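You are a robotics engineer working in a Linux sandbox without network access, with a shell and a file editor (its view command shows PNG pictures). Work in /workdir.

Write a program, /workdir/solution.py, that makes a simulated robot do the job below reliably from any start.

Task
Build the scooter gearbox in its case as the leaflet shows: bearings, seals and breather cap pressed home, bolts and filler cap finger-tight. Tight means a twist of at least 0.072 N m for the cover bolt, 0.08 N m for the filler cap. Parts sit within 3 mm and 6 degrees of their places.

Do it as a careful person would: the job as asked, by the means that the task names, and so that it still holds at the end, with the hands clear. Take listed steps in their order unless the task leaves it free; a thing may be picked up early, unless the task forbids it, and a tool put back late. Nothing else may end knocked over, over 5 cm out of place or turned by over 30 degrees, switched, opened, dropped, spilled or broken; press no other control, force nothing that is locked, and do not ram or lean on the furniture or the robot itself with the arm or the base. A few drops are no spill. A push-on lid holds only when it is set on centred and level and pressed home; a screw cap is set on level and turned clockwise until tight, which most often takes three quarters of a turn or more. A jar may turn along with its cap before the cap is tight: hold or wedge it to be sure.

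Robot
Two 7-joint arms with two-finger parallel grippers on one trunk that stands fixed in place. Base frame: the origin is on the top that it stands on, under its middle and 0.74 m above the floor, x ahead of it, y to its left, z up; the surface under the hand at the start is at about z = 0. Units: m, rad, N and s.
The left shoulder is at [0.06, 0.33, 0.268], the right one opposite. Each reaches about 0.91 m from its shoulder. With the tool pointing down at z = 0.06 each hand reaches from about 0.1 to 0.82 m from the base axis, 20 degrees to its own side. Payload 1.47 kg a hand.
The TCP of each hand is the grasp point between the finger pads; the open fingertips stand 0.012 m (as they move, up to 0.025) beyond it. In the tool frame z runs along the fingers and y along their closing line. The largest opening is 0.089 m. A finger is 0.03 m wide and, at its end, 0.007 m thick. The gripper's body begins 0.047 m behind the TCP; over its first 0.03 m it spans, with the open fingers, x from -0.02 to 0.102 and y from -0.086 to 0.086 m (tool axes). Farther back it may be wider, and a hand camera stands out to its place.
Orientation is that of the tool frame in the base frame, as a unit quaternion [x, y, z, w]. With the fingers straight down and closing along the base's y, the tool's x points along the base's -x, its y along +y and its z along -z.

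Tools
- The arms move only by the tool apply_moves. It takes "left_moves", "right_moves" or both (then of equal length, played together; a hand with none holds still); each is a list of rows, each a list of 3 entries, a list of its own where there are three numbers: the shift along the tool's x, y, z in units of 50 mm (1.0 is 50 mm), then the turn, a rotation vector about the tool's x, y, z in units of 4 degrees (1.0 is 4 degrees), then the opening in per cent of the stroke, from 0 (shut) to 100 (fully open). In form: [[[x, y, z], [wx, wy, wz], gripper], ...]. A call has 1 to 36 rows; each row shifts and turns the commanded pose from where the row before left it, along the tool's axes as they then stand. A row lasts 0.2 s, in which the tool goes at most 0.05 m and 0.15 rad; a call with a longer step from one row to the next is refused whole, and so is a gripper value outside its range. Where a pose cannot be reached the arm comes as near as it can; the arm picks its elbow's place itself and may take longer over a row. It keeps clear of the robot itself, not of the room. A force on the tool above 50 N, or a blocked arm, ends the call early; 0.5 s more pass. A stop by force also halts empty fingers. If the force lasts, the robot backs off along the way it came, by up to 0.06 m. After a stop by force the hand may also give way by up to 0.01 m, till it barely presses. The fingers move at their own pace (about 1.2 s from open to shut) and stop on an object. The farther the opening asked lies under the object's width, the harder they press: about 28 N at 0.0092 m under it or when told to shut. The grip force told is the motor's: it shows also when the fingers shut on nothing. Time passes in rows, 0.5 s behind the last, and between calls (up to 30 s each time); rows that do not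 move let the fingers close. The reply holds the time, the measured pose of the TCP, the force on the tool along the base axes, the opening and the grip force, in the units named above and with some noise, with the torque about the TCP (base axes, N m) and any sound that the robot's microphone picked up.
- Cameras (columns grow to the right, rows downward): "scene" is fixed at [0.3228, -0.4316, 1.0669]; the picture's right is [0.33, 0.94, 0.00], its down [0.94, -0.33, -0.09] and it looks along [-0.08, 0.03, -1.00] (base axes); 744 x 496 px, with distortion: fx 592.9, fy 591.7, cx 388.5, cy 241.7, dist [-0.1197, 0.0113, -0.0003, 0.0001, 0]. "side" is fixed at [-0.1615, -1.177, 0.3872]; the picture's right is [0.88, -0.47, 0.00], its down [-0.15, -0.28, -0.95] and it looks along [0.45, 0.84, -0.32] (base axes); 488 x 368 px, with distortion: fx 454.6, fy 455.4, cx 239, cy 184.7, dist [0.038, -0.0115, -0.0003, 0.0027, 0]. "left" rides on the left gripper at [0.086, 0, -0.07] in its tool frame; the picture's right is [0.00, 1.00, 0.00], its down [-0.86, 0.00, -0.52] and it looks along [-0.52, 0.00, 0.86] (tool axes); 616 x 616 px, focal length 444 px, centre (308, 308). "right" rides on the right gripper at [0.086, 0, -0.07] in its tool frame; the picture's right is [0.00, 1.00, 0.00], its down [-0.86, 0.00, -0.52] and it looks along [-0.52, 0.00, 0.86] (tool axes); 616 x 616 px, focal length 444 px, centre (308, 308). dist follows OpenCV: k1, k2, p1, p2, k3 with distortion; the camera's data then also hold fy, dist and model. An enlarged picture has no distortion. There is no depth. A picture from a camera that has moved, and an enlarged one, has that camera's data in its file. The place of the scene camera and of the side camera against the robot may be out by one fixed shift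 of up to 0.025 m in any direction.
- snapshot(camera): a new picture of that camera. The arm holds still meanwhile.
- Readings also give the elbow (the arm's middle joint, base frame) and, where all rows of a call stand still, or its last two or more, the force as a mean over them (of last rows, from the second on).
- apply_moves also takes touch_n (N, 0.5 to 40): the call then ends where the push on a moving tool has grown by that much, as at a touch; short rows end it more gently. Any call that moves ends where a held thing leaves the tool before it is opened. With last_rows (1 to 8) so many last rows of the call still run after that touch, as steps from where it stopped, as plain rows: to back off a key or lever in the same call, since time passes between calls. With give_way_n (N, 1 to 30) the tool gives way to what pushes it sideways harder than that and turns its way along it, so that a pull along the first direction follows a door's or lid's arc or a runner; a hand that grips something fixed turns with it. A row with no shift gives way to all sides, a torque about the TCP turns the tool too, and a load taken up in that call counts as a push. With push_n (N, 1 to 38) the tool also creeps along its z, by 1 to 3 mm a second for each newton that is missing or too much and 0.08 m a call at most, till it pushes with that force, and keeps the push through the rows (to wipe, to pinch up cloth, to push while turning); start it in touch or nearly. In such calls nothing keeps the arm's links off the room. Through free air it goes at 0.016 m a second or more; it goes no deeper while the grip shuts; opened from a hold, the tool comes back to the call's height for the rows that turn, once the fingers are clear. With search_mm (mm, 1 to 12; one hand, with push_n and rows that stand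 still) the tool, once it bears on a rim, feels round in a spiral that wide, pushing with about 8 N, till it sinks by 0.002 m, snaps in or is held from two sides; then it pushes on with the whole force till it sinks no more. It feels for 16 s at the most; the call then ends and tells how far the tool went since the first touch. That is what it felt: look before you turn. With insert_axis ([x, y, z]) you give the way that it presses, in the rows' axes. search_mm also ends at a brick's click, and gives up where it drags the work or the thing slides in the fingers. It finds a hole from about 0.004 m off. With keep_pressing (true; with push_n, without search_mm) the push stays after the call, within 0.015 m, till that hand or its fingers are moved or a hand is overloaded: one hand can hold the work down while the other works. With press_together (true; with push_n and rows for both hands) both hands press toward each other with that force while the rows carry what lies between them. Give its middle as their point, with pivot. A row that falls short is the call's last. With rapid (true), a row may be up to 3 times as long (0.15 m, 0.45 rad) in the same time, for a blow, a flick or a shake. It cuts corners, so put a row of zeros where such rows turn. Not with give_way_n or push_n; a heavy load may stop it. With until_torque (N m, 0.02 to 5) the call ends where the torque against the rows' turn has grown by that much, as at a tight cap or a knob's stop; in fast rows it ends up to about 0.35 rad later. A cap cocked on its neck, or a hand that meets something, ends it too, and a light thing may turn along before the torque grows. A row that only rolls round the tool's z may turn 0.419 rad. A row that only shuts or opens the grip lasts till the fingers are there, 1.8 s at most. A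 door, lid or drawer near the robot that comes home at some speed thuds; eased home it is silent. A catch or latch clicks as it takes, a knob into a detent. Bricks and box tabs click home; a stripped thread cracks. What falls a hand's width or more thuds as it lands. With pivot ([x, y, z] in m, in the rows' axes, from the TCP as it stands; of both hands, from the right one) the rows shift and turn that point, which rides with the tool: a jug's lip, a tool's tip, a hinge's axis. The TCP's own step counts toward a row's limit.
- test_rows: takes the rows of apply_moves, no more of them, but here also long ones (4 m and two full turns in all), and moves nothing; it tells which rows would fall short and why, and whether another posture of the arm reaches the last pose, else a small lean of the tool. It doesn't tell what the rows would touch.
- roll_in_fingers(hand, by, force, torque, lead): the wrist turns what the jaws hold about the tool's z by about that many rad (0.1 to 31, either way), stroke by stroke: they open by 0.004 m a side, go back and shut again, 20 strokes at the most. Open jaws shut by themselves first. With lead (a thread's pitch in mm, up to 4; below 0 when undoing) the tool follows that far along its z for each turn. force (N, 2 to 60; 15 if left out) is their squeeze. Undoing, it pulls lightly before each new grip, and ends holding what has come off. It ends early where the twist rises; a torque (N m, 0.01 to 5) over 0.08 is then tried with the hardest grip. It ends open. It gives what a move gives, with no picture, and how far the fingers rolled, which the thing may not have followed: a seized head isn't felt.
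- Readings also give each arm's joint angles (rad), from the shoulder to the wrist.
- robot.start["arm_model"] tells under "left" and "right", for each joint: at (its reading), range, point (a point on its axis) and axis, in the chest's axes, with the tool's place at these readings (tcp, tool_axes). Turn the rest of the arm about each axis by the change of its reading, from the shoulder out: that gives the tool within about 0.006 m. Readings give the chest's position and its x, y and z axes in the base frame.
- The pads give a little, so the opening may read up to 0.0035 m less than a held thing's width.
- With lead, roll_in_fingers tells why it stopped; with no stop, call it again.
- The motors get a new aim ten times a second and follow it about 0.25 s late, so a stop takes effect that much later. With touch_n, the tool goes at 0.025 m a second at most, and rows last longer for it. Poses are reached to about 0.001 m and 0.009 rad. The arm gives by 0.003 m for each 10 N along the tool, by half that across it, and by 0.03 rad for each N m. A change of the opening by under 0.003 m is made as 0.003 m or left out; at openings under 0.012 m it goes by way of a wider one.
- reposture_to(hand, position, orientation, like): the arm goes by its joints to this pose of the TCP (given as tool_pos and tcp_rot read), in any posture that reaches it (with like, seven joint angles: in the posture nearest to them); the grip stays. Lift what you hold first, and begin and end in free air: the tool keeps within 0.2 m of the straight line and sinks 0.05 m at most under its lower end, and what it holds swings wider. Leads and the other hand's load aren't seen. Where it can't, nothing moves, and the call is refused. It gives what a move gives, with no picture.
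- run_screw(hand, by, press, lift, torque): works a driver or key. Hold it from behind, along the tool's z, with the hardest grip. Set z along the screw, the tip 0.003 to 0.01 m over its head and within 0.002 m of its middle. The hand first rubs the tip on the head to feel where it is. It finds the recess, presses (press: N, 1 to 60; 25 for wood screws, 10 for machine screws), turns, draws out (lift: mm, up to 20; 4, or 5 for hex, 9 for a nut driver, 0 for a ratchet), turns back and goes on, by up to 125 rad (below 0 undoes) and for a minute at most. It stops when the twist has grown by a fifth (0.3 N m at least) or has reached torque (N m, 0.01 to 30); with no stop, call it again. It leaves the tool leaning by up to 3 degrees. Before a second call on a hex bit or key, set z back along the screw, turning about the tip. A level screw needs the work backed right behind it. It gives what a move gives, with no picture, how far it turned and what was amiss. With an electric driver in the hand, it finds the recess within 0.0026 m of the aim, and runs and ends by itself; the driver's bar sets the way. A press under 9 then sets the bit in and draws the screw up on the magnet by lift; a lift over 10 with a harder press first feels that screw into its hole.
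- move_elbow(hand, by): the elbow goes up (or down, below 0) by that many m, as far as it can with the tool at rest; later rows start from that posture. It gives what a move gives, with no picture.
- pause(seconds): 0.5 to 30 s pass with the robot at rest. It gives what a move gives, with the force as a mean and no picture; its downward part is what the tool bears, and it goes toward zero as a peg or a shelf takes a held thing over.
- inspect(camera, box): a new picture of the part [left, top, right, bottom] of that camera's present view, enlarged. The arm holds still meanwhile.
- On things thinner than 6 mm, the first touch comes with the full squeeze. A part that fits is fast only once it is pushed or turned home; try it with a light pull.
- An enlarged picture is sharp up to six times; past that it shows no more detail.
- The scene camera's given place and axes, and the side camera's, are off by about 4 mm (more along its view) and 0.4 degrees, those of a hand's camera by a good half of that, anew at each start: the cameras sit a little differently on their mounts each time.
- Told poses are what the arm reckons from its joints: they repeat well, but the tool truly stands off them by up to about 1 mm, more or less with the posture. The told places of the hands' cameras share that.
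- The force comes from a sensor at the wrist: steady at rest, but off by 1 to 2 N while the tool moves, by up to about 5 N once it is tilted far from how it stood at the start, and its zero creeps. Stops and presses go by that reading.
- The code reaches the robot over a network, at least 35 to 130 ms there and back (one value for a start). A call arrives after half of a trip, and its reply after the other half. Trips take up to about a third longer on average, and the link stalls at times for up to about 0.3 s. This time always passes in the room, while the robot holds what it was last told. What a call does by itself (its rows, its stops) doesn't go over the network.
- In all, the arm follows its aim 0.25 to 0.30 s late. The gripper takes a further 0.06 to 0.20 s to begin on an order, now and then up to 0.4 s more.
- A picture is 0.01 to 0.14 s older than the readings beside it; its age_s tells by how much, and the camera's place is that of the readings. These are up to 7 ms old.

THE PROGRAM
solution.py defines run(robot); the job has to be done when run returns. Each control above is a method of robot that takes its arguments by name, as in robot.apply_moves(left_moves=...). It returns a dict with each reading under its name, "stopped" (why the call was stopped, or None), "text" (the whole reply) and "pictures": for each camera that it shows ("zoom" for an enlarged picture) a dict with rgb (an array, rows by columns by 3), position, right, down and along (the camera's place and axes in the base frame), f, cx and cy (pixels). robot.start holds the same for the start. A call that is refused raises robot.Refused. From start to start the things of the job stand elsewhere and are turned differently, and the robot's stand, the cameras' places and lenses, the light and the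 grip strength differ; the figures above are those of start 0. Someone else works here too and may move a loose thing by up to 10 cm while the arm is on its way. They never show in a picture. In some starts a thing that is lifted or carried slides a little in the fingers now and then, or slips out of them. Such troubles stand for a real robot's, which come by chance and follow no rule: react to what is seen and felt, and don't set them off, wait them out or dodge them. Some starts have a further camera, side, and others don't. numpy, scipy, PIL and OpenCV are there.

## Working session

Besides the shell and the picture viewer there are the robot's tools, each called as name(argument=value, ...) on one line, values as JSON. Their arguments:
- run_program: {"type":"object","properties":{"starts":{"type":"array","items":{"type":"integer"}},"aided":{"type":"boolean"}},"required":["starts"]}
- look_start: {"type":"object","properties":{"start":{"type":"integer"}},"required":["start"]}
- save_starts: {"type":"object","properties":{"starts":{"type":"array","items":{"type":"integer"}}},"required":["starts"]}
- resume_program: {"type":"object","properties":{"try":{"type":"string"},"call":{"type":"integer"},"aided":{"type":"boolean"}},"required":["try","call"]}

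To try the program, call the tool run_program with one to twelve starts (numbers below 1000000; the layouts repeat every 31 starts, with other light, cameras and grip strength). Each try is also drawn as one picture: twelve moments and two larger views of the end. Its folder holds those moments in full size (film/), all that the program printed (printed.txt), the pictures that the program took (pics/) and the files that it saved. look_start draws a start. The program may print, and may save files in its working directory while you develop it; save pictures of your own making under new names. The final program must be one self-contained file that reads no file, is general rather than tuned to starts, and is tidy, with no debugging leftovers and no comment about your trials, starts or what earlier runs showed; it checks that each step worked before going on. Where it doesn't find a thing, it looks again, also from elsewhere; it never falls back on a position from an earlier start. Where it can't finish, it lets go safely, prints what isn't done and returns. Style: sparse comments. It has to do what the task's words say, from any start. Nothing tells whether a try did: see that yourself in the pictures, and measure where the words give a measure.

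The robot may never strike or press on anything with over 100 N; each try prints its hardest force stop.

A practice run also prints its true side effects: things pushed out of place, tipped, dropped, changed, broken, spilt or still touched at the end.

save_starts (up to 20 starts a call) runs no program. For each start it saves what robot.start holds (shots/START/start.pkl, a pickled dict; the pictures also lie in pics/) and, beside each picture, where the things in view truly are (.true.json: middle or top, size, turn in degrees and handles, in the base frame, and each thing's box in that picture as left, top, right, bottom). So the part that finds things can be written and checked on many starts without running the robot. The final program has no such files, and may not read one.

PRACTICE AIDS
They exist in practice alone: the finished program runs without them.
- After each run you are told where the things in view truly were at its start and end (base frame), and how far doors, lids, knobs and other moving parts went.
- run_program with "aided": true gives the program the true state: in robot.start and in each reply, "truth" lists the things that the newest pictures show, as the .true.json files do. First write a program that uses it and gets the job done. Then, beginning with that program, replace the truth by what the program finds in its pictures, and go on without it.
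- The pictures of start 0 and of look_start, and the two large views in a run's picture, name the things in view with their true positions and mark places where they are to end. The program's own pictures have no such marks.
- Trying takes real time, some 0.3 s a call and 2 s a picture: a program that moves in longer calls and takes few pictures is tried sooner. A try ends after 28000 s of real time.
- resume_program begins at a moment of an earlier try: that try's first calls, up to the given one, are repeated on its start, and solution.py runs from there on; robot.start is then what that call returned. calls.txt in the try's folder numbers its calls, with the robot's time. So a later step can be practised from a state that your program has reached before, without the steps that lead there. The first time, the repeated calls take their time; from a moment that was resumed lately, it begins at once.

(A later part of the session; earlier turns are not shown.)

```bash
cd /workdir && cat src/z_dev.py dev/full.py dev/build.py dev/off.py dev/seat.sh dev/show.sh dev/tru.py dev/mont.py; ls dev; ls tries 2>/dev/null | tail -30; free -m; nproc
```

```text
import sys, time, json, pickle, base64, zlib
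np.set_printoptions(precision=2, suppress=True, linewidth=200)
LOG = open('log.txt', 'w')
def fmt(a):
    if isinstance(a, (float, np.floating)): return f'{a:.2f}'
    return str(a)
ERR = open('err.txt', 'w')
def note(*a):
    if a and isinstance(a[0], str) and a[0] == 'err': ERR.write(f'{SPY[0].n} ' + ' '.join(f'{x:.2f}' for x in np.r_[a[1], a[2]]) + '\n'); ERR.flush(); return
    LOG.write('   ' + ' '.join(fmt(x) for x in a) + '\n'); LOG.flush()
JOINTS = []
TRUTH = open('truth.jsonl', 'w')
class Spy:
    def __init__(self, robot, n):
        self._r, self.n = robot, n
        self.start, self.Refused = robot.start, robot.Refused
    def __getattr__(self, name):
        def call(**k):
            try: r = getattr(self._r, name)(**k)
            except self.Refused as e:
                LOG.write(f'{self.n} {name} REFUSED {e}\n'); raise
            self.n += 1
            if name in ('inspect', 'snapshot') and r.get('truth'):
                TRUTH.write(json.dumps(dict(n=self.n, t=[(t['name'], t['centre'], t['yaw'], t['tilt'], t['foot_top_z']) for t in r['truth']])) + '\n'); TRUTH.flush()
            s = f'{self.n} {name[:6]}'
            for key, v in k.items():
                if key.endswith('_moves'):
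                    s += f' {key[0]}{len(v)} d={np.round(50*np.sum([x[0] for x in v],0),1)} w={np.round(4*np.sum([x[1] for x in v],0),1)} g={v[-1][2]*.888:.1f}'
                elif key not in ('position', 'orientation', 'like', 'hand', 'camera'): s += f' {key}={v}'
            if 'right_tool_pos' in r and name not in ('inspect', 'snapshot'):
                R = Rotation.from_quat(r['right_tcp_rot']).as_matrix()
                s += f" -> t={r['t']:.0f} p={np.round(1000*np.array(r['right_tool_pos']),1)} yaw={yaw_of(R)/DEG:.1f} tilt={np.round(R[:2,2]/DEG,1)} F={np.round(r['right_force'],1)} T={np.round(r['right_torque'],2)} o={1000*r['right_opening']:.1f}/{r['right_grip_force']:.0f}"
                if JOINTS: s += f" q={np.round(r['right_joint angles'],2)}"
            if r.get('stopped'): s += " STOP " + r['stopped'].replace('the force on the tool changed by as much as was asked', 'touch').split('; the commanded pose now')[0]
            extra = [l for l in r['text'].split('\n') if l.strip() and not l.startswith(('t:', 'left_', 'right_', 'chest', 'truth', 'stopped')) and 'joints allow' not in l]
            if name not in ('inspect', 'snapshot') and extra: s += ' || ' + ' '.join(extra)[:400]
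            LOG.write(s + '\n'); LOG.flush()
            return r
        return call
KINDS = {k.name: k for k in KIT}
def freeze(f):
    b = f.bench
    d = dict(holds=f.hand.holds, lens=f.hand.lens, aim=f.hand.aim, mount=f.hand.mount, asked=f.hand.asked, held=f.held, kind=f.kind and f.kind.name,
             loose=[(k.name, p) for k, p in b.loose], wanted={k.name: n for k, n in b.wanted.items()},
             bench={k: v for k, v in vars(b).items() if k not in ('hand', 'loose', 'wanted')},
             own={k: v for k, v in vars(f).items() if k not in ('hand', 'bench', 'kind', 'held', 'other')})
    d['bench']['layer'] = (b.layer[0].name, b.layer[1])
    return base64.b64encode(zlib.compress(pickle.dumps(d, 2))).decode()
def thaw(f, text):
    d = pickle.loads(zlib.decompress(base64.b64decode(text))); b = f.bench
    f.hand.lens = d.get('lens', pose((85.3, -0.39, -69.68), np.array([.05, .145, .087]) * DEG) @ pose(turn=Rotation.from_matrix(LENS_AXES).as_rotvec()))
    f.hand.holds = d.get('holds', 0.0); f.hand.aim = d['aim']; f.hand.mount[:] = d['mount']; f.hand.asked = d['asked']; f.held = d['held']; f.kind = KINDS.get(d['kind'])
    b.loose = [(KINDS[k], p) for k, p in d['loose']]; b.wanted = {KINDS[k]: n for k, n in d['wanted'].items()}
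    vars(b).update(d['bench']); vars(f).update(d['own'])
    b.layer = (KINDS.get(b.layer[0], b.layer[0]), b.layer[1])
def mark(f, name):
    f.hand.stay(1)
    with open('state.jsonl', 'a') as o: o.write(json.dumps(dict(name=name, call=f.hand.robot.n, state=freeze(f))) + '\n')
    LOG.write(f'===== {name} at call {f.hand.robot.n}\n'); LOG.flush()
def begin(robot):
    f = Fitter(Spy(robot, RESUME['call'] if RESUME else 0))
    if RESUME: thaw(f, RESUME['state'])
    SPY.append(f.hand.robot)
    return f
def save(view, name, items=(), scale=1):
    im = np.ascontiguousarray(np.clip(view.rgb[..., ::-1], 0, 255).astype(np.uint8))
    im = cv2.resize(im, None, fx=scale, fy=scale, interpolation=cv2.INTER_CUBIC)
    for edges, place in items:
        for u in view.sighted(edges, place)[2]:
            cv2.circle(im, tuple(np.round(((u + .5) * scale - .5) * 16).astype(int)), 12, (0, 255, 0), -1, cv2.LINE_AA, 4)
    cv2.imwrite(name + '.jpg', im)
_fit = fit
SPY = []
BEST = {}
def fit(views, edges, start, *a, **k):
    r = _fit(views, edges, start, *a, **k)
    if len(views) <= 2 and not (len(a) > 1 and a[1] == (3, 1.5)) and SPY and r[1] > BEST.get(SPY[0].n, -1):
        BEST[SPY[0].n] = r[1]
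        save(views[0], f'fit_{SPY[0].n:04d}', [(edges, r[0])])
        with open('fits.jsonl', 'a') as o: o.write(json.dumps(dict(n=SPY[0].n, kind=[k.name for k in KIT if k.edges is edges], by=sys._getframe(1).f_code.co_name, start=start.tolist(), found=r[0].tolist(), share=r[1], told=views[0].told.tolist(), tool=views[0].tool.tolist(), mount=views[0].mount.tolist(), others=[v.told.tolist() for v in views[1:]])) + '\n')
    return r

def tr(f, *names):
    for t in f.hand.robot.snapshot(camera='right').get('truth', []):
        if any(n in t['name'] for n in names): note('T', t['name'], t['centre'], t['yaw'], t['tilt'], t['foot_top_z'])

START0 = {'arm_model': {'left': {'at': [0.71681, -0.08762, 0.23143, 1.73817, 0.02007, 1.48842, -2.19545], 'range': [[-3.05433, 3.05433], [-2.02458, 2.05949], [-3.05433, 3.05433], [-0.05236, 3.15905], [-3.05433, 3.05433], [-1.65806, 3.10669], [-3.05433, 3.05433]], 'point': [[0.06, 0.33, 0.0], [0.06, 0.33, 0.0], [0.0407, 0.3468, 0.2919], [0.0711, 0.3043, 0.2964], [0.2733, 0.0214, 0.3455], [0.2733, 0.0214, 0.3455], [0.3178, -0.0402, 0.2486]], 'axis': [[0.0, 0.0, -1.0], [0.657, 0.7539, 0.0], [0.066, -0.0575, -0.9962], [0.8118, 0.5836, 0.0201], [-0.5831, 0.8083, 0.0819], [0.811, 0.5851, 0.0], [-0.0003, 0.0003, 1.0]], 'slides': [False, False, False, False, False, False, False], 'tcp': [0.3178, -0.0403, 0.0988], 'tool_axes': [[-1.0, -0.0003, -0.0003], [-0.0003, 1.0, -0.0003], [0.0003, -0.0003, -1.0]]}, 'right': {'at': [-1.5139, -0.2618, -0.03246, 1.97885, -0.0082, 1.42593, 1.59994], 'range': [[-3.05433, 3.05433], [-2.02458, 2.05949], [-3.05433, 3.05433], [-0.05236, 3.15905], [-3.05433, 3.05433], [-1.65806, 3.10669], [-3.05433, 3.05433]], 'point': [[0.06, -0.33, 0.0], [0.06, -0.33, 0.0], [0.0557, -0.2543, 0.283], [0.0569, -0.305, 0.2966], [0.0656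, -0.655, 0.3234], [0.0656, -0.655, 0.3234], [0.0676, -0.7308, 0.2263]], 'axis': [[0.0, 0.0, 1.0], [0.9984, 0.0569, 0.0], [-0.0147, 0.2584, 0.9659], [0.9996, 0.0256, 0.0084], [0.0265, -0.989, -0.1458], [0.9996, 0.0267, 0.0003], [0.0003, 0.0015, -1.0]], 'slides': [False, False, False, False, False, False, False], 'tcp': [0.0677, -0.7306, 0.0765], 'tool_axes': [[-1.0, 0.0024, -0.0003], [0.0024, 1.0, 0.0015], [0.0003, 0.0015, -1.0]]}}, 'chest position': [-0.0, -0.0001, 0.2678]}
def dev_arm(side): return Arm(START0, side)
def run(robot):
    f = begin(robot); hand, bench = f.hand, f.bench
    if not RESUME:
        left = Hand(hand.robot, 'left')
        left.rise_to(390); left.line(upright(320,170,400,-20*DEG))
        bench.survey()
        bench.calibrate()
        mark(f, 's0')
    first = FIRST if 'FIRST' in globals() else int(RESUME['name'][1:]) if RESUME else 0
    try:
        for n, seat in list(enumerate(SEATS))[first:globals().get('LAST', 99)]:
            note('#####', n, seat.kind.name)
            f.complete(seat)
            mark(f, f's{n + 1}')
        hand.rise_to(240)
        print('done')
    except (GiveUp, Trouble) as e:
        print('gave up at', n, e); note('GAVE UP', e)
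"""build.py main.py [try mark]"""
import sys,json,glob
src=''.join(open(f).read() for f in sorted(glob.glob('/workdir/src/[a-y]_*.py')))
res=None
if len(sys.argv)>2:
    d=glob.glob(f'/workdir/runs/{sys.argv[2]}*')[0]
    res=[r for r in map(json.loads,open(d+'/state.jsonl')) if r['name']==sys.argv[3]][-1]
    print(d.split('/')[-1],'call',res['call'])
open('/workdir/solution.py','w').write(src+f'RESUME = {res!r}\n'+open('/workdir/src/z_dev.py').read()+open(sys.argv[1]).read())
import py_compile; py_compile.compile('/workdir/solution.py',cfile='/tmp/x.pyc',doraise=True)
import json,glob,os,sys
SRC=['a_head','b_parts','c_vision','d_hand']
for n in SRC: exec(compile(open(f'/workdir/src/{n}.py').read(),n,'exec'))
def load(png,mount=None):
    d=json.load(open(png[:-4]+'.json')); d['rgb']=cv2.imread(png)[...,::-1]
    d.setdefault('cx',308); d.setdefault('cy',308); d.setdefault('f',444)
    v=View(d,None,np.eye(4) if mount is None else mount); v.name=png
    L=np.eye(4); L[:3,:3]=LENS_AXES; L[:3,3]=(85.3,-.39,-69.7)
    L[:3,:3]=Rotation.from_matrix(LENS_AXES).as_matrix()
    v.tool=v.told@inverse(L)
    return v
def truth(s):
    out=[]
    for f in glob.glob(f'/workdir/shots/{s%31}/pics/*.true.json'):
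        for t in json.load(open(f))['things']:
            if not any(o['name']==t['name'] and np.allclose(o['centre'],t['centre'],atol=.002) for o in out): out.append(t)
    return out
def draw(v,items,out=None,scale=1):
    im=np.ascontiguousarray(np.clip(v.rgb[...,::-1],0,255).astype(np.uint8))
    im=cv2.resize(im,None,fx=scale,fy=scale,interpolation=cv2.INTER_CUBIC)
    for edges,place,col in items:
        for u in v.project(carry(place,edges[:,:3])):
            if abs(u).max()<5000: cv2.circle(im,tuple(np.round(((u+.5)*scale-.5)*16).astype(int)),12,col,-1,cv2.LINE_AA,4)
    if out: cv2.imwrite(out,im)
    return im
import pickle,base64,zlib
def state(run,name=None):
    d=glob.glob(f'/workdir/runs/{run}*')[0]
    r=[r for r in map(json.loads,open(d+'/state.jsonl')) if name in (None,r['name'])][-1]
    return pickle.loads(zlib.decompress(base64.b64decode(r['state'])))
def pics(run,kind='zoom'): return sorted(glob.glob(glob.glob(f'/workdir/runs/{run}*')[0]+f'/pics/*{kind}.png'))
def plan_img(v,frame,half,step,rs=()):
    p=Plan(v,frame,half,step); im=np.ascontiguousarray(np.clip(p.rgb[...,::-1]*p.valid[...,None],0,255).astype(np.uint8))
    for r in rs: cv2.circle(im,(p.middle*16,p.middle*16),int(r/step*16),(0,255,0),1,cv2.LINE_AA,4)
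    return im
def refine(obs,make,p0,steps,reach=(1.0,.5,.3)):
    """obs: [(view, pose, spread)], make(params)->edges; alternate pose fits and a joint solve."""
    from scipy.optimize import least_squares
    p=np.array(p0,float); poses=[o[1] for o in obs]
    for rc in np.repeat(reach,2):
        data=[]
        E=make(p)
        for (v,_,sp),pl in zip(obs,poses):
            idx=np.array([len(v.sighted(E[i:i+1],pl)[0])>0 for i in range(len(E))])
            pts,n,off,w=v.match(E,pl,rc); tgt=(v.project(pts)*n).sum(1)+off
            data.append((idx,n,tgt,w,v.grain(pl[:3,3])))
        def res(x):
            E=make(x[:len(p)]); out=[(x[:len(p)]-p0)/steps*0.3]
            for k,((v,st,sp),pl,(idx,n,tgt,w,g)) in enumerate(zip(obs,poses,data)):
                d=x[len(p)+6*k:len(p)+6*k+6]; P=pl@pose(d[:3],d[3:])
                r=((v.project(carry(P,E[idx,:3]))*n).sum(1)-tgt)*g/0.05*np.sqrt(w); r=r/np.sqrt(np.sqrt(1+(r/2)**2))
                c=inverse(st)@P; out+= [r,np.r_[c[:3,3],turn_of(c)]/sp]
            return np.concatenate(out)
        s=least_squares(res,np.r_[p,np.zeros(6*len(obs))],x_scale=np.r_[steps,np.tile([.1,.1,.1,.002,.002,.002],len(obs))],max_nfev=15)
        p=s.x[:len(p)]; poses=[pl@pose(s.x[len(p)+6*k:][:3],s.x[len(p)+6*k:][3:6]) for k,pl in enumerate(poses)]
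    return p,poses
np.set_printoptions(precision=2,suppress=True,linewidth=200)

def circ(radius, z, x=0.0, y=0.0, side=0, n=48):
    a = np.linspace(0, 2 * np.pi, n, endpoint=False); c, s = np.cos(a), np.sin(a)
    return np.c_[x + radius * c, y + radius * s, z + 0 * c, c, s, side + 0 * c]
class Run:
    def __init__(self, name):
        self.dir = R = glob.glob(f'/workdir/runs/{name}*')[0]
        self.fits = {f['n']: f for f in map(json.loads, open(R + '/fits.jsonl'))} if os.path.exists(R + '/fits.jsonl') else {}
        allp = [p for p in sorted(glob.glob(R + '/pics/*.png'), key=lambda p: int(os.path.basename(p).split('_')[0])) if not os.path.basename(p).startswith('000_')]
        calls = [int(l.split()[0]) for l in open(R + '/log.txt') if l.split()[1:2] in (['inspec'], ['snapsh'])]
        if len(allp) != len(calls): print('pics', len(allp), 'calls', len(calls))
        self.pic = dict(zip(calls, allp))
        try: st = state(name); self.mount, self.lens = st['mount'], st['lens']
        except Exception: self.mount, self.lens = np.eye(4), None
    def view(self, n):
        v = load(self.pic[n], self.mount)
        if n in self.fits: v.told = np.array(self.fits[n]['told']); v.tool = np.array(self.fits[n]['tool'])
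        return v
def overlay(v, edges, place):
    return draw(v, [(v.sighted(edges, place)[0], np.eye(4), (0, 255, 0))])
def sheet(ims, out='/tmp/b.jpg', cols=4, size=380):
    ims = [cv2.resize(i, (size, size), interpolation=cv2.INTER_AREA) for i in ims]
    while len(ims) % cols: ims.append(ims[0] * 0)
    cv2.imwrite(out, np.vstack([np.hstack(ims[i:i + cols]) for i in range(0, len(ims), cols)]))
#!/bin/bash
# seat.sh run seat [pattern]: notes of one seat, each with the last call number
f=$(ls -d /workdir/runs/$1*|head -1)/log.txt
awk -v s=$2 '/^[0-9]+ /{n=$1} /##### /{on=($2==s)} on{ if ($0 ~ /^ /) print n $0; else print }' $f | grep -E "${3:-^[0-9]+   |STOP|reach|heard|roll_i}" | sed -E 's/ w=\[ *-?0\. +-?0\. +-?0\. *\]//; s/apply_ //; s/ +/ /g; s/stopped in row/row/; s/ \(right hand\)//; s/\[ /[/g' | cut -c1-${W:-200}
#!/bin/bash
# show.sh run [from-call] [to-call]: condensed log
f=$(ls -d /workdir/runs/$1*|head -1)/log.txt
awk -v a=${2:-0} -v b=${3:-99999} '/^[0-9]+ /{n=$1} n>=a && n<=b' $f | grep -v -E '^[0-9]+ (inspec|snapsh|repost ->.*o=[0-9./]*$)' | sed -E 's/ w=\[-?0\. +-?0\. +-?0\. *\]//; s/ w=\[ *-?0\. +-?0\. +-?0\. *\]//; s/apply_ //; s/ +/ /g; s/stopped in row/row/; s/ \(right hand\)//' | cut -c1-${W:-220}
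import sys,json,glob
d=glob.glob(f'/workdir/runs/{sys.argv[1]}*')[0]; a,b=int(sys.argv[3]),int(sys.argv[4]); last=None
for l in open(d+'/truth.jsonl'):
    r=json.loads(l)
    if a<=r['n']<=b:
        t=[([round(1000*x) for x in t[1]],t[2],t[3],[round(1000*x) for x in t[4]]) for t in r['t'] if sys.argv[2] in t[0]]
        if t and t!=last: print(r['n'],t); last=t
import sys, cv2, numpy as np, os
out=sys.argv[1]; cols=int(sys.argv[2]); sz=int(sys.argv[3]); fs=sys.argv[4:]
ims=[]
for f in fs:
    im=cv2.imread(f); h,w=im.shape[:2]; s=sz/max(h,w); im=cv2.resize(im,(int(w*s),int(h*s)),interpolation=cv2.INTER_AREA)
    c=np.zeros((sz,sz,3),np.uint8); c[:im.shape[0],:im.shape[1]]=im
    cv2.putText(c,os.path.basename(f)[:-4],(5,18),0,0.55,(0,255,255),1); ims.append(c)
while len(ims)%cols: ims.append(ims[0]*0)
cv2.imwrite(out,np.vstack([np.hstack(ims[i:i+cols]) for i in range(0,len(ims),cols)]))
base0.py
build.py
case_fit.pkl
full.py
g1.py
g2.py
g3.py
g4.py
geo.py
m1.py
m2.py
m3.py
m4.py
m5.py
m6.py
m7.py
m8.py
m9.py
mont.py
off.py
rect.py
seat.sh
show.sh
t1.py
t2.py
t3.py
t4.py
t5.py
t6.py
t7.py
t8.py
tru.py
               total        used        free      shared  buff/cache   available
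Mem:            3984         354        3597          13         259        3629
Swap:              0           0           0
2
```

```bash
cd /workdir && ls runs | tail -16 && du -sh runs && df -h /workdir | tail -1 && for s in 313 314 337 339; do echo == $s; dev/seat.sh 031_start$s 10 '^[0-9]+   |STOP'; done
```

```text
027_start0
028_start0
029_start0
030_start0
031_start313
031_start314
031_start315
031_start319
031_start320
031_start322
031_start324
031_start330
031_start331
031_start337
031_start339
031_start340
1.2G	runs
/dev/vda        252G  2.7G   79G   4% /
== 313
525 ##### 10 gasket
532 look gasket [-0.24 -1.03 3.6 ] -3.64 0.48
535 grip 6.40 [-0.16 -0.04 0.04] [-0.6 0.4 0. ]
536 ref [-1.36 49.54 18.6 ] [-0.25 49.3 18.61] [0.25 49.32 19.04] [0.8 -2.75] 0.20 0.25
536 TROUBLE the fingers have no proper hold of the gasket
568 look gasket [1.65 -0.9 0.62] -0.60 0.71
571 grip 6.40 [-0.4 -0.36 -0.48] [-0.5 0. 0. ]
572 ref [-0.95 49.97 20.9 ] [0.31 49.39 20.9 ] [0.87 49.15 20. ] [-0.15 0.1 ] 0.36 0.54
589 hold [0.31 49.39 20.9 ] [0.56 -0.08 0.45] -0.67 [0.36 0.2 ] 0.45
590 locate [0.01 0.42 -0.35] 0.02 0.46
592 hold [1.44 49.06 20.46] [-0.01 0.09 0.22] -0.14 [0.49 0.21] 0.45
593 locate [0.36 0.5 0.06] 0.13 0.35
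594 lined [-0.5 0.04 0.41]
596 lined [-0.1 -0.16 0.41]
603 fed 3.21 [0.4 0. -0.1]
607 sight gasket [-0.15 -0.55 0.85] [-0.06 -0.16] 0.64
== 314
603 ##### 10 gasket
610 look gasket [0.45 -1. -0.86] -0.04 0.82
613 grip 6.50 [-0.07 0.18 0.68] [0.5 0.3 0.1]
614 ref [-1.41 49.62 21.93] [-0.58 49.41 21.93] [0.16 49.1 21.21] [0.04 -0.15] 0.36 0.56
631 hold [-0.58 49.41 21.93] [0.38 -0.02 -3.78] 2.15 [-3.29 0.63] 0.53
632 locate [0.55 0.29 -0.44] 0.01 0.51
634 hold [0.53 49.08 17.44] [0.04 -0.03 -0.18] 0.09 [-3.38 0.65] 0.52
635 locate [0.62 0.25 0. ] 0.07 0.39
636 lined [-0.11 -0.04 -0.29]
641 fed 6.94 [-1. 0.2 6.4]
644 hold [0.57 49.05 17.25] [0.02 -0.02 -0.35] 0.21 [-3.59 0.65] 0.51
645 lined [-0.68 -0.13 -0.12]
647 lined [0.12 -0.13 0.78]
650 fed 9.59 [-0.9 1. 3.1]
653 hold [0.59 49.03 16.9 ] [-0.11 0.04 0.29] -0.12 [-3.35 0.75] 0.51
654 lined [-0.75 -0.06 0.3 ]
656 lined [-0.15 -0.06 0.8 ]
660 fed 7.70 [-0.4 -0.9 2.7]
662 hold [0.49 49.07 17.19] [0.12 -0.03 0.2 ] -0.21 [-3.31 0.96] 0.51
663 lined [-0.47 -0.15 -0.31]
665 lined [0.03 0.45 -0.11]
667 lined [-0.17 -0.55 0.19]
669 lined [0.23 0.45 -0.21]
675 fed 9.46 [-0.6 0.4 3. ]
677 hold [0.61 49.04 17.4 ] [0.04 0.04 -0.19] 0.09 [-2.99 0.64] 0.51
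678 lined [-0.32 0.39 -0.32]
680 lined [-0.12 0.09 -0.12]
685 fed 7.48 [1.6 -0.8 5. ]
688 hold [0.65 49.08 17.21] [-0.14 -0.02 -0.38] 0.34 [-3.25 0.64] 0.53
689 lined [0. 0.62 -1.06]
691 lined [-0.4 -0.18 -0.06]
693 lined [0.1 -0.58 -0.86]
695 lined [0. -0.08 -0.16]
697 fed 9.78 [-0.8 0.6 3.4]
699 hold [0.51 49.06 16.83] [-0. 0.01 0.22] -0.14 [-2.86 0.29] 0.53
700 lined [-1.03 0.45 -0.05]
702 lined [0.47 -0.15 -0.35]
704 lined [-0.43 0.15 0.25]
706 lined [-0.23 0.05 0.25]
709 fed 9.16 [-0.2 1.3 4.1]
711 hold [0.51 49.07 17.04] [0.16 -0.05 -0.56] 0.26 [-2.19 0.12] 0.52
712 lined [-0.1 0.17 -0.64]
715 fed 9.04 [-0.3 0.8 4.9]
717 hold [0.66 49.03 16.48] [-0.09 0.06 0.2 ] -0.07 [-1.31 0.35] 0.44
718 lined [-0.02 0.52 -0.3 ]
720 lined [-0.47 0.02 -0.84]
722 lined [-0.17 0.09 -0.44]
724 fed 9.56 [-0.1 0.9 2.3]
726 hold [0.57 49.09 16.68] [0.29 -0.07 -0.81] 0.33 [-1.29 -0.33] 0.53
727 lined [-0.15 -0.07 -0.67]
729 fed 10.04 [-0.4 0.9 3.1]
731 hold [0.86 49.02 15.88] [-0.29 0.02 0.29] -0.00 [-1.18 -0.31] 0.53
732 lined [-0.78 0.59 -0.12]
734 lined [0.22 -0.11 -0.12]
736 fed 9.62 [-0.2 1. 2.9]
738 hold [0.57 49.04 16.17] [0.06 0.01 0.01] -0.04 [-1.06 -0.23] 0.56
738 TROUBLE the gasket does not go into its seat
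754 lined [-0.24 -0.32 0.19]
756 lined [-0.11 -0.05 0.25]
763 fed 11.19 [0. 0.2 0. ]
770 fed -0.62 [-0.5 -0.2 3.2]
803 look gasket [0.68 -1.17 -0.58] 0.06 0.82
806 grip 6.50 [0.36 -0.18 0.23] [0.9 0.6 -0.1]
807 ref [-1.01 49.24 21.44] [0.4 49.14 21.44] [0.58 49.06 21.29] [0.42 -0.09] 0.54 0.55
824 hold [0.4 49.14 21.44] [0.31 -0.01 0.7 ] -0.66 [0.9 0.12] 0.52
825 locate [0.66 0.3 -0.12] -0.02 0.51
827 hold [0.9 49.05 21.99] [0.31 -0.02 -0.41] 0.05 [0.72 0.17] 0.50
828 locate [0.59 0.2 0.08] 0.07 0.40
829 lined [-0.26 0.67 0.08]
831 lined [0.28 0.47 -0.66]
833 lined [-0.12 0.17 -0.56]
840 fed 3.04 [-0.2 -0.1 -0.1]
844 sight gasket [0.34 -0.12 0.78] [-0.21 0.01] 0.68
== 337
650 ##### 10 gasket
657 look gasket [0.34 -0.85 1.28] 0.50 0.80
660 grip 6.70 [-0.51 0.18 0.67] [0. 0.4 0.1]
661 ref [-1.58 50.08 21.99] [-1.16 50.31 22. ] [-0.86 50.2 22.19] [-0.12 0.3 ] 0.31 0.36
678 hold [-1.16 50.31 22. ] [1.25 -1.01 0.51] -1.17 [0.47 0.23] 0.53
679 locate [0.5 -0.3 -0.14] -0.06 0.49
681 hold [0.39 49.18 22.7 ] [0.03 -0.03 0.01] -0.03 [0.48 0.23] 0.51
682 locate [0.38 0.1 0.56] -0.03 0.36
683 lined [-0.11 -0.45 -0.18]
685 lined [0.46 0.35 0.06]
687 lined [-0.54 -0.35 0.16]
689 lined [0.36 0.25 0.16]
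699 fed 3.02 [-0.1 0. 0. ]
703 sight gasket [0.89 -0.03 0.23] [-0.18 -0.06] 0.61
== 339
525 ##### 10 gasket
532 look gasket [2.51 -0.06 5.57] 0.37 0.67
535 grip 6.70 [0.73 -0.32 0.69] [0.9 -0.8 1. ]
536 ref [-0.83 48.85 21.96] [0.41 49.46 21.95] [0.43 49.46 21.76] [-0.17 -0.13] 0.49 0.49
553 wide 0.19
553 hold [0.41 49.46 21.95] [0.46 0.09 11.59] -7.67 [9.42 -0.56] 0.19
553 TROUBLE the gasket sits badly in the fingers
568 lined [0.15 0.27 0.22]
575 fed 10.52 [0.1 -0.2 0.3]
578 fed 5.09 [-0.5 -0.3 4.1]
581 wide 0.21
581 hold [0.41 49.46 21.95] [2.9 -0.16 -2.01] -0.70 [-8.72 -0.34] 0.21
581 GAVE UP the gasket sits badly in the fingers
```

```bash
cd /workdir && ls runs/031_start314 | grep -v fit_ ; ls runs/031_start319; cat runs/031_start319/printed.txt | tail -5; cat runs/031_start319/calls.txt | tail -3; for s in 315 319 320 322 324 330 331 340; do echo $s; tail -2 runs/031_start$s/printed.txt; done
```

```text
calls.txt
err.txt
film
film.png
fits.jsonl
log.txt
pics
printed.txt
solution.py
state.jsonl
truth.jsonl
err.txt
log.txt
pics
printed.txt
solution.py
truth.jsonl
315
319
320
322
324
330
331
340cat: runs/031_start319/calls.txt: No such file or directory
```

```bash
cd /workdir && R=runs; python dev/mont.py /tmp/a.jpg 4 480 $R/031_start313/fit_0532.jpg $R/031_start313/fit_0536.jpg $R/031_start314/fit_0614.jpg $R/031_start314/fit_0631.jpg $R/031_start314/fit_0807.jpg $R/031_start339/fit_0532.jpg $R/031_start339/fit_0536.jpg $R/031_start339/fit_0553.jpg; python dev/tru.py 031_start339 gasket 525 590;  python dev/tru.py 031_start314 gasket 603 850
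```

```text
532 [([365, -145, 13], -94.0, 0, [12, 14])]
536 [([365, -144, 13], -92.0, 0, [12, 14])]
553 [([238, -427, 120], -86.0, 10, [99, 142])]
581 [([366, -140, 19], -90.0, 6, [7, 30])]
610 [([360, -117, 13], -79.0, 0, [12, 14])]
614 [([359, -116, 13], -77.0, 0, [12, 15])]
631 [([238, -431, 134], -90.0, 4, [124, 143])]
632 [([238, -432, 134], -90.0, 4, [125, 143])]
634 [([238, -432, 80], -90.0, 1, [78, 82])]
644 [([239, -432, 80], -90.0, 1, [78, 82])]
653 [([238, -433, 80], -90.0, 0, [78, 81])]
662 [([238, -431, 79], -90.0, 0, [78, 81])]
677 [([240, -431, 79], -90.0, 0, [78, 80])]
688 [([239, -432, 80], -90.0, 1, [77, 82])]
699 [([239, -434, 79], -90.0, 0, [78, 80])]
711 [([238, -430, 79], -90.0, 0, [78, 81])]
717 [([240, -433, 79], -90.0, 0, [77, 81])]
726 [([237, -431, 80], -90.0, 1, [78, 81])]
731 [([237, -433, 79], -90.0, 0, [77, 80])]
738 [([240, -431, 79], -90.0, 0, [78, 81])]
777 [([361, -119, 13], -79.0, 0, [12, 14])]
807 [([361, -117, 13], -77.0, 0, [12, 14])]
824 [([237, -431, 129], -90.0, 0, [127, 130])]
825 [([237, -431, 129], -90.0, 0, [128, 131])]
827 [([238, -431, 79], -90.0, 1, [77, 82])]
828 [([238, -431, 80], -90.0, 1, [77, 82])]
844 [([239, -432, 65], -90.0, 0, [64, 66])]
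```

View /tmp/a.jpg

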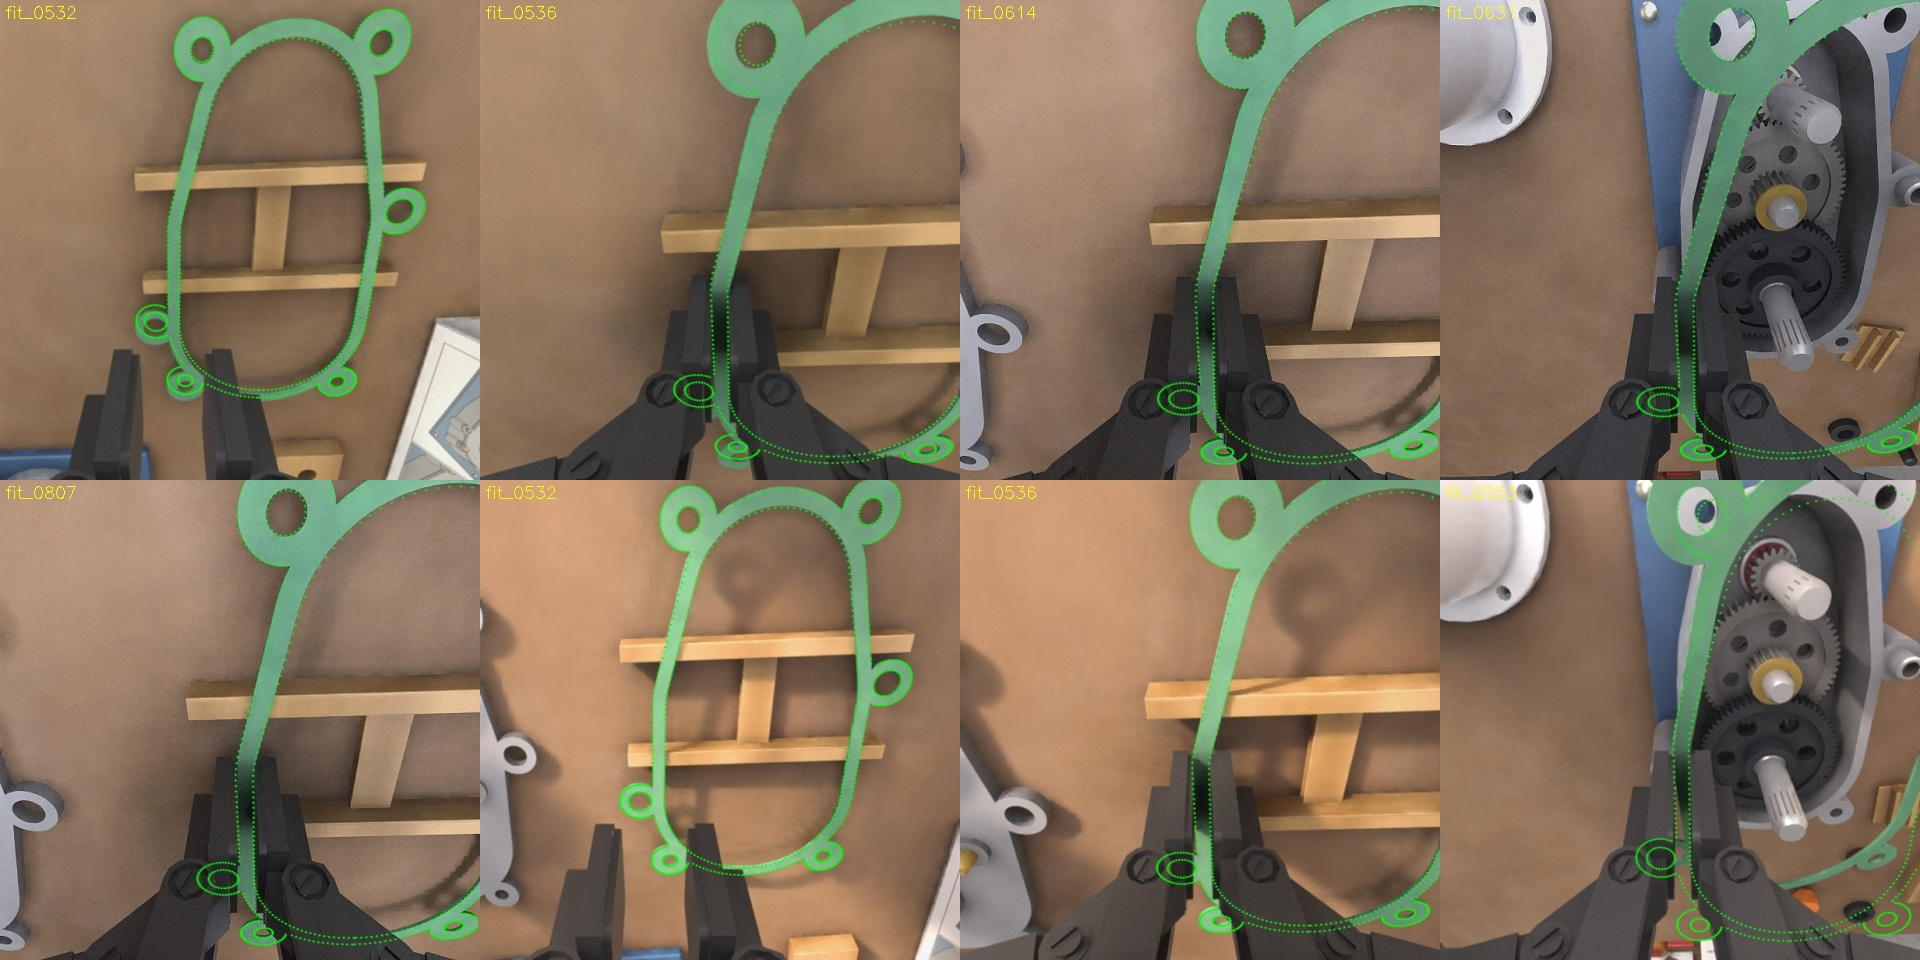

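```bash
cd /workdir && dev/show.sh 031_start314 611 641; echo; dev/show.sh 031_start339 533 554; grep -n "wide" runs/031_start339/log.txt runs/031_start314/log.txt runs/031_start313/log.txt runs/031_start337/log.txt; grep -i -E "side effect|slid|slip|drop" runs/031_start3{13,14,37,39}/printed.txt
```

```text
611 r7 d=[-1. 0.3 98.9] w=[0. 0. 0.1] g=18.0 touch_n=5 -> t=914 p=[ 311.9 -122.4 49.1] yaw=-81.1 tilt=[ 0. -0.2] F=[ 0.3 0.4 -0.3] T=[-0.06 0.06 -0.02] o=18.0/0
612 r7 d=[ 0. 0. 15.2] g=18.0 touch_n=5 -> t=916 p=[ 312.3 -122. 35. ] yaw=-81.1 tilt=[ 0. -0.2] F=[0.4 0.2 0.1] T=[-0.02 0.06 -0.01] o=18.0/0
613 r2 d=[0. 0. 0.] g=0.0 -> t=918 p=[ 312.3 -122. 35.1] yaw=-81.1 tilt=[ 0. -0.2] F=[0.5 0.3 0.1] T=[-0.04 0.08 -0.01] o=6.5/28
 grip 6.50 [-0.07 0.18 0.68] [0.5 0.3 0.1]
 ref [-1.41 49.62 21.93] [-0.58 49.41 21.93] [ 0.16 49.1 21.21] [ 0.04 -0.15] 0.36 0.56
615 r6 d=[ 0. 0. -25.] g=0.0 -> t=921 p=[ 311.9 -122. 60.2] yaw=-81.1 tilt=[ 0. -0.2] F=[ 0.2 0.1 -0.2] T=[-0.02 0.05 -0.02] o=6.5/27
616 r5 d=[ 0. 0. -180.6] g=0.0 -> t=923 p=[ 311.3 -122.5 240.4] yaw=-81.1 tilt=[ 0. -0.2] F=[ 0.7 0.6 -0.2] T=[-0.09 0.11 -0.01] o=6.5/27
617 reposture_to REFUSED it found no way there; nothing moved
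619 reposture_to REFUSED it found no way there; nothing moved
629 r2 d=[ 28.3 -43.3 0.3] g=0.0 -> t=945 p=[ 191. -428.2 239.9] yaw=-93.8 tilt=[-0.3 0.3] F=[ 0.6 0.5 -0.4] T=[-0.05 0.1 -0.01] o=6.5/27
630 r4 d=[-0.4 0.4 88.7] g=0.0 -> t=947 p=[ 190.7 -428. 150.9] yaw=-93.7 tilt=[-0.3 0.3] F=[ 0.5 0.5 -0.1] T=[-0.06 0.08 -0.01] o=6.5/28
 hold [-0.58 49.41 21.93] [ 0.38 -0.02 -3.78] 2.15 [-3.29 0.63] 0.53
 locate [ 0.55 0.29 -0.44] 0.01 0.51
633 r5 d=[ 1.6 0.4 54.9] w=[-1. -3.6 0.3] g=0.0 touch_n=6 -> t=951 p=[ 191.5 -427.4 96.5] yaw=-93.6 tilt=[ 0.2 -3.4] F=[ 0.7 0.4 -0.1] T=[-0.04 0.11 -0.02] o=6.5/28
 hold [ 0.53 49.08 17.44] [ 0.04 -0.03 -0.18] 0.09 [-3.38 0.65] 0.52
 locate [0.62 0.25 0. ] 0.07 0.39
636 r1 d=[0.1 0.1 2.8] w=[-0. -0.1 -0.1] g=0.0 touch_n=6 -> t=952 p=[ 191.6 -427.3 93.6] yaw=-93.6 tilt=[ 0.2 -3.4] F=[ 0.5 0.3 -0.1] T=[-0.04 0.08 -0.02] o=6.5/28
 lined [-0.11 -0.04 -0.29]
637 r1 d=[ 0.1 -0. 1.3] g=0.0 -> t=953 p=[ 191.9 -427.4 92.5] yaw=-93.6 tilt=[ 0.2 -3.4] F=[ 0.6 0.5 -0.1] T=[-0.06 0.09 -0.02] o=6.5/27
638 r1 d=[ 0.1 -0. 1.3] g=0.0 -> t=954 p=[ 191.7 -427.4 91.4] yaw=-93.6 tilt=[ 0.3 -3.5] F=[0.6 0.4 0. ] T=[-0.04 0.1 -0.02] o=6.5/27
639 r1 d=[ 0.1 -0. 1.3] g=0.0 -> t=955 p=[ 192.1 -427.4 89.8] yaw=-93.6 tilt=[ 0.3 -3.5] F=[0.7 0.4 0.2] T=[-0.05 0.11 -0.02] o=6.5/27
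640 r1 d=[ 0.1 -0. 1.3] g=0.0 -> t=956 p=[ 191.8 -427.4 88.9] yaw=-93.6 tilt=[ 0.3 -3.5] F=[0.8 0.4 1.2] T=[-0.04 0.08 -0.02] o=6.5/28
641 r1 d=[ 0.1 -0. 1.3] g=0.0 -> t=957 p=[ 191.8 -427.4 88.9] yaw=-93.6 tilt=[ 0.1 -3.3] F=[-0.3 0.6 6.3] T=[ 0. 0.13 -0.02] o=6.5/27
 fed 6.94 [-1. 0.2 6.4]

533 r7 d=[ 0.3 2.5 92.4] w=[0. 0. 0.1] g=18.0 touch_n=5 -> t=772 p=[ 317.9 -137.5 50.1] yaw=-95.8 tilt=[-0.3 -0.2] F=[ 0.8 -1. 1. ] T=[ 0.15 0.11 -0.02] o=18.0/0
534 r7 d=[ 0. 0. 15.2] g=18.0 touch_n=5 -> t=774 p=[ 318.5 -137.6 35.5] yaw=-95.8 tilt=[-0.3 -0.2] F=[ 0.9 -0.8 1. ] T=[ 0.13 0.13 -0.02] o=18.0/0
535 r2 d=[0. 0. 0.] g=0.0 -> t=776 p=[ 318.5 -137.6 35.6] yaw=-95.8 tilt=[-0.1 -0.1] F=[ 0.9 -0.8 1. ] T=[ 0.13 0.11 -0.01] o=6.7/28
 grip 6.70 [ 0.73 -0.32 0.69] [ 0.9 -0.8 1. ]
 ref [-0.83 48.85 21.96] [ 0.41 49.46 21.95] [ 0.43 49.46 21.76] [-0.17 -0.13] 0.49 0.49
537 r6 d=[ 0. 0. -25.] g=0.0 -> t=778 p=[ 317.8 -137.8 60.7] yaw=-95.8 tilt=[-0.1 -0.1] F=[ 0.9 -0.9 0.8] T=[ 0.14 0.14 -0.02] o=6.7/28
538 r5 d=[ 0. 0. -180.1] g=0.0 -> t=780 p=[ 317.6 -138. 240.6] yaw=-95.7 tilt=[0.1 0.1] F=[ 1. -1. 0.7] T=[ 0.15 0.15 -0.02] o=6.7/28
539 reposture_to REFUSED it found no way there; nothing moved
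541 reposture_to REFUSED it found no way there; nothing moved
551 r2 d=[ 28.1 -43.3 0.1] g=0.0 -> t=803 p=[ 190.9 -427.5 240.1] yaw=-93.7 tilt=[-0.1 -0.1] F=[ 1.2 -0.7 1. ] T=[ 0.1 0.19 -0.02] o=6.0/27
552 r4 d=[ 0.1 0.2 88.7] g=0.0 -> t=804 p=[ 190.9 -427.8 151.2] yaw=-93.6 tilt=[-0.2 -0.2] F=[ 0.7 -0.7 1.1] T=[ 0.1 0.11 -0.01] o=6.0/28
 wide 0.19
 hold [ 0.41 49.46 21.95] [ 0.46 0.09 11.59] -7.67 [ 9.42 -0.56] 0.19
 TROUBLE the gasket sits badly in the fingers
554 r3 d=[ -0.1 -0.2 -88.7] g=0.0 -> t=808 p=[ 191.1 -427.9 240.7] yaw=-93.6 tilt=[-0.1 -0.2] F=[ 1. -0.8 0.8] T=[ 0.11 0.14 -0.02] o=6.0/27
runs/031_start339/log.txt:728:   wide 0.19
runs/031_start339/log.txt:764:   wide 0.21
runs/031_start314/log.txt:355:   wide 0.98
runs/031_start314/log.txt:646:   wide 1.00
runs/031_start314/log.txt:1296:   wide 0.83
runs/031_start337/log.txt:401:   wide 0.35
runs/031_start337/log.txt:437:   wide 0.77
runs/031_start314/printed.txt:the part slipped out of the fingers
```

```bash
cd /workdir && grep -E "^(61[6-9]|62[0-9]) " runs/031_start314/log.txt | cut -c1-170; grep -E "^(53[8-9]|54[0-9]|55[01]) " runs/031_start339/log.txt | cut -c1-170; dev/seat.sh 031_start337 5 '^[0-9]+   |STOP'; python dev/tru.py 031_start337 countershaft 250 420
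```

```text
616 apply_ r5 d=[   0.     0.  -180.6] w=[0. 0. 0.] g=0.0 -> t=923 p=[ 311.3 -122.5  240.4] yaw=-81.1 tilt=[ 0.  -0.2] F=[ 0.7  0.6 -0.2] T=[-0.09  0.11 -0.01] o=6.5/27
617 repost -> t=926 p=[ 260.2 -430.7  250.2] yaw=90.2 tilt=[-0.1  0.2] F=[ 0.5  0.4 -0.2] T=[-0.06  0.07 -0.01] o=6.7/28
617 reposture_to REFUSED it found no way there; nothing moved
618 repost -> t=928 p=[ 442.6 -400.3  392.3] yaw=111.8 tilt=[43.3 16.3] F=[-0.9  1.7 -1.9] T=[-0.06 -0.27 -0.25] o=6.7/27
619 repost -> t=930 p=[ 480.2 -517.1  451.9] yaw=109.6 tilt=[55.8 -3.1] F=[-0.8  2.7 -1.9] T=[-0.08 -0.27 -0.42] o=6.7/28
619 reposture_to REFUSED it found no way there; nothing moved
620 repost -> t=931 p=[ 471.2 -545.9  432.3] yaw=99.4 tilt=[ 54.4 -10.2] F=[-0.6  2.4 -1.5] T=[-0.08 -0.2  -0.36] o=6.7/28
621 repost -> t=933 p=[ 457.5 -565.3  400.8] yaw=89.3 tilt=[ 51.4 -16. ] F=[-0.5  2.2 -0.9] T=[-0.12 -0.13 -0.3 ] o=6.7/28
622 repost -> t=934 p=[ 436.2 -571.3  361.2] yaw=83.6 tilt=[ 46.6 -19.8] F=[-0.1  2.3 -1.3] T=[-0.18 -0.12 -0.28] o=6.7/28
623 repost -> t=935 p=[ 408.2 -565.3  321. ] yaw=80.7 tilt=[ 40.1 -20.7] F=[ 0.   1.6 -0.9] T=[-0.17 -0.09 -0.18] o=6.7/28
624 repost -> t=936 p=[ 375.5 -543.5  286.1] yaw=79.1 tilt=[ 31.8 -19. ] F=[ 0.   1.1 -0.4] T=[-0.12 -0.03 -0.12] o=6.7/28
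625 repost -> t=937 p=[ 338.7 -512.5  259.8] yaw=80.6 tilt=[ 22.2 -14.6] F=[ 0.2  0.9 -0.2] T=[-0.11  0.01 -0.08] o=6.7/28
626 repost -> t=938 p=[ 299.3 -472.5  247.6] yaw=84.1 tilt=[11.3 -7.7] F=[ 0.4  0.5 -0.3] T=[-0.07  0.03 -0.04] o=6.7/28
627 repost -> t=940 p=[ 260.5 -430.3  250.7] yaw=90.0 tilt=[ 0.  -0.3] F=[ 0.8  0.4 -0.2] T=[-0.05  0.11 -0.02] o=6.5/27
628 repost -> t=944 p=[ 232.5 -458.5  240. ] yaw=-93.2 tilt=[0.  0.3] F=[ 0.7  0.5 -0.3] T=[-0.06  0.11 -0.02] o=6.5/28
629 apply_ r2 d=[ 28.3 -43.3   0.3] w=[0. 0. 0.] g=0.0 -> t=945 p=[ 191.  -428.2  239.9] yaw=-93.8 tilt=[-0.3  0.3] F=[ 0.6  0.5 -0.4] T=[-0.05  0.1  -0.01] o=6.5/27
538 apply_ r5 d=[   0.     0.  -180.1] w=[0. 0. 0.] g=0.0 -> t=780 p=[ 317.6 -138.   240.6] yaw=-95.7 tilt=[0.1 0.1] F=[ 1.  -1.   0.7] T=[ 0.15  0.15 -0.02] o=6.7/28
539 repost -> t=784 p=[ 259.8 -430.6  250.3] yaw=90.2 tilt=[0.2 0.2] F=[ 0.9 -0.6  0.9] T=[ 0.09  0.12 -0.02] o=6.0/27
539 reposture_to REFUSED it found no way there; nothing moved
540 repost -> t=786 p=[ 442.1 -399.1  393.2] yaw=111.3 tilt=[43.5 16.4] F=[ 1.4 -0.4 -0.1] T=[0.02 0.13 0.07] o=6.0/27
541 repost -> t=787 p=[ 481.1 -516.9  452.4] yaw=108.4 tilt=[55.8 -2.9] F=[ 1.4  0.3 -0.7] T=[-0.01 -0.03 -0.07] o=6.0/27
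541 reposture_to REFUSED it found no way there; nothing moved
542 repost -> t=789 p=[ 472.5 -545.7  432.8] yaw=97.4 tilt=[54.5 -9.9] F=[0.7 0.2 0.3] T=[-0.01  0.02 -0.09] o=6.0/27
543 repost -> t=790 p=[ 458.4 -564.7  399.4] yaw=89.4 tilt=[ 51.4 -15.7] F=[ 0.9  0.9 -0.5] T=[-0.07 -0.02 -0.2 ] o=6.0/28
544 repost -> t=791 p=[ 436.4 -571.1  361.2] yaw=83.2 tilt=[ 46.8 -19.3] F=[ 0.8  0.9 -0.4] T=[-0.08  0.01 -0.19] o=6.0/26
545 repost -> t=792 p=[ 408.  -563.6  320.4] yaw=80.2 tilt=[ 40.  -20.7] F=[ 0.6  1.  -0.6] T=[-0.12  0.01 -0.17] o=6.0/28
546 repost -> t=794 p=[ 375.4 -542.6  285.9] yaw=79.4 tilt=[ 31.7 -19.1] F=[ 0.8  1.  -0.3] T=[-0.11  0.06 -0.13] o=6.0/27
547 repost -> t=795 p=[ 338.4 -512.1  259.8] yaw=80.4 tilt=[ 22.1 -14.4] F=[ 0.3  0.3 -0.1] T=[-0.03  0.04 -0.05] o=6.0/27
548 repost -> t=796 p=[ 299.7 -472.5  247.7] yaw=84.1 tilt=[11.6 -7.8] F=[ 0.8 -0.2  0.4] T=[ 0.05  0.12 -0.04] o=6.0/27
549 repost -> t=797 p=[ 259.8 -430.2  250.2] yaw=90.2 tilt=[-0.2 -0.2] F=[ 0.9 -0.9  0.5] T=[ 0.13  0.11 -0.02] o=6.0/27
550 repost -> t=802 p=[ 232.8 -458.5  240.3] yaw=-93.7 tilt=[-0.1  0.1] F=[ 0.9 -0.7  1. ] T=[ 0.11  0.13 -0.02] o=6.0/27
551 apply_ r2 d=[ 28.1 -43.3   0.1] w=[0. 0. 0.] g=0.0 -> t=803 p=[ 190.9 -427.5  240.1] yaw=-93.7 tilt=[-0.1 -0.1] F=[ 1.2 -0.7  1. ] T=[ 0.1   0.19 -0.02] o=6.0/27
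287 ##### 5 countershaft
294 look countershaft [-0.04 0.2 0.17] 0.17 0.86
297 grip 14.70 [0.21 0.02 0.23] [-0.1 0.5 0.6]
298 ref [-0.14 0.01 14.53] [-0.18 0.07 14.52] [0.22 0.08 14.03] [-0.17 0.25] 0.77 0.77
315 wide 0.35
315 hold [-0.18 0.07 14.52] [0.44 -0.37 2.72] -2.25 [1.19 -0.74] 0.35
315 TROUBLE the countershaft sits badly in the fingers
330 lined [-0.32 -0. -0.29]
337 fed 10.61 [0.3 0.1 -0.2]
338 r3 d=[0. -0. 4.6] g=0.0 touch_n=4 -> t=540 p=[383.8 -424. 83.3] yaw=177.1 tilt=[-0.5 -0.3] F=[-0.5 0.8 -2.4] T=[-0.07 -0.03 -0.03] o=14.7/28 STOP row 3: touch
340 fed 10.71 [-0.6 0.5 5.6]
343 wide 0.77
343 hold [-0.18 0.07 14.52] [0.22 -0.29 3.17] -2.42 [2.37 -3.29] 0.77
344 lined [0.21 0.15 0.2 ]
350 fed -0.10 [-0.7 0.5 5.4]
383 look countershaft [0.29 0.17 0.19] 0.19 0.83
386 grip 14.70 [-0.43 -0.25 0.01] [0. 0.8 0.2]
387 ref [0.46 -0.28 14.31] [0.42 0.09 14.3 ] [0.89 0.09 13.76] [-0.07 0.37] 0.75 0.74
404 hold [0.42 0.09 14.3 ] [0.14 -0.11 0.01] -0.11 [0.58 -0.47] 0.68
405 locate [0.71 0.03 -0.28] -0.05 0.62
407 hold [0.5 -0.02 14.38] [-0.08 0.02 0.05] 0.02 [0.49 -0.45] 0.67
408 locate [0.57 -0.04 0.26] 0.01 0.68
409 lined [-0.01 -0.13 0.06]
414 fed 9.66 [-0.2 0.2 -0.3]
422 fed -0.24 [-0.1 0.5 0. ]
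426 sight countershaft [-0.06 -0.4 0.67] [-0.02 -0.06] 0.83
252 [([383, -424, 32], -93.0, 0, [6, 58])]
315 [([238, -423, 151], 178.0, 4, [122, 180])]
343 [([383, -425, 43], -95.0, 5, [13, 73])]
357 [([382, -423, 32], -95.0, 0, [6, 58])]
387 [([382, -424, 32], -95.0, 0, [6, 58])]
404 [([239, -422, 154], -179.0, 1, [127, 182])]
407 [([240, -423, 64], -179.0, 0, [38, 90])]
```

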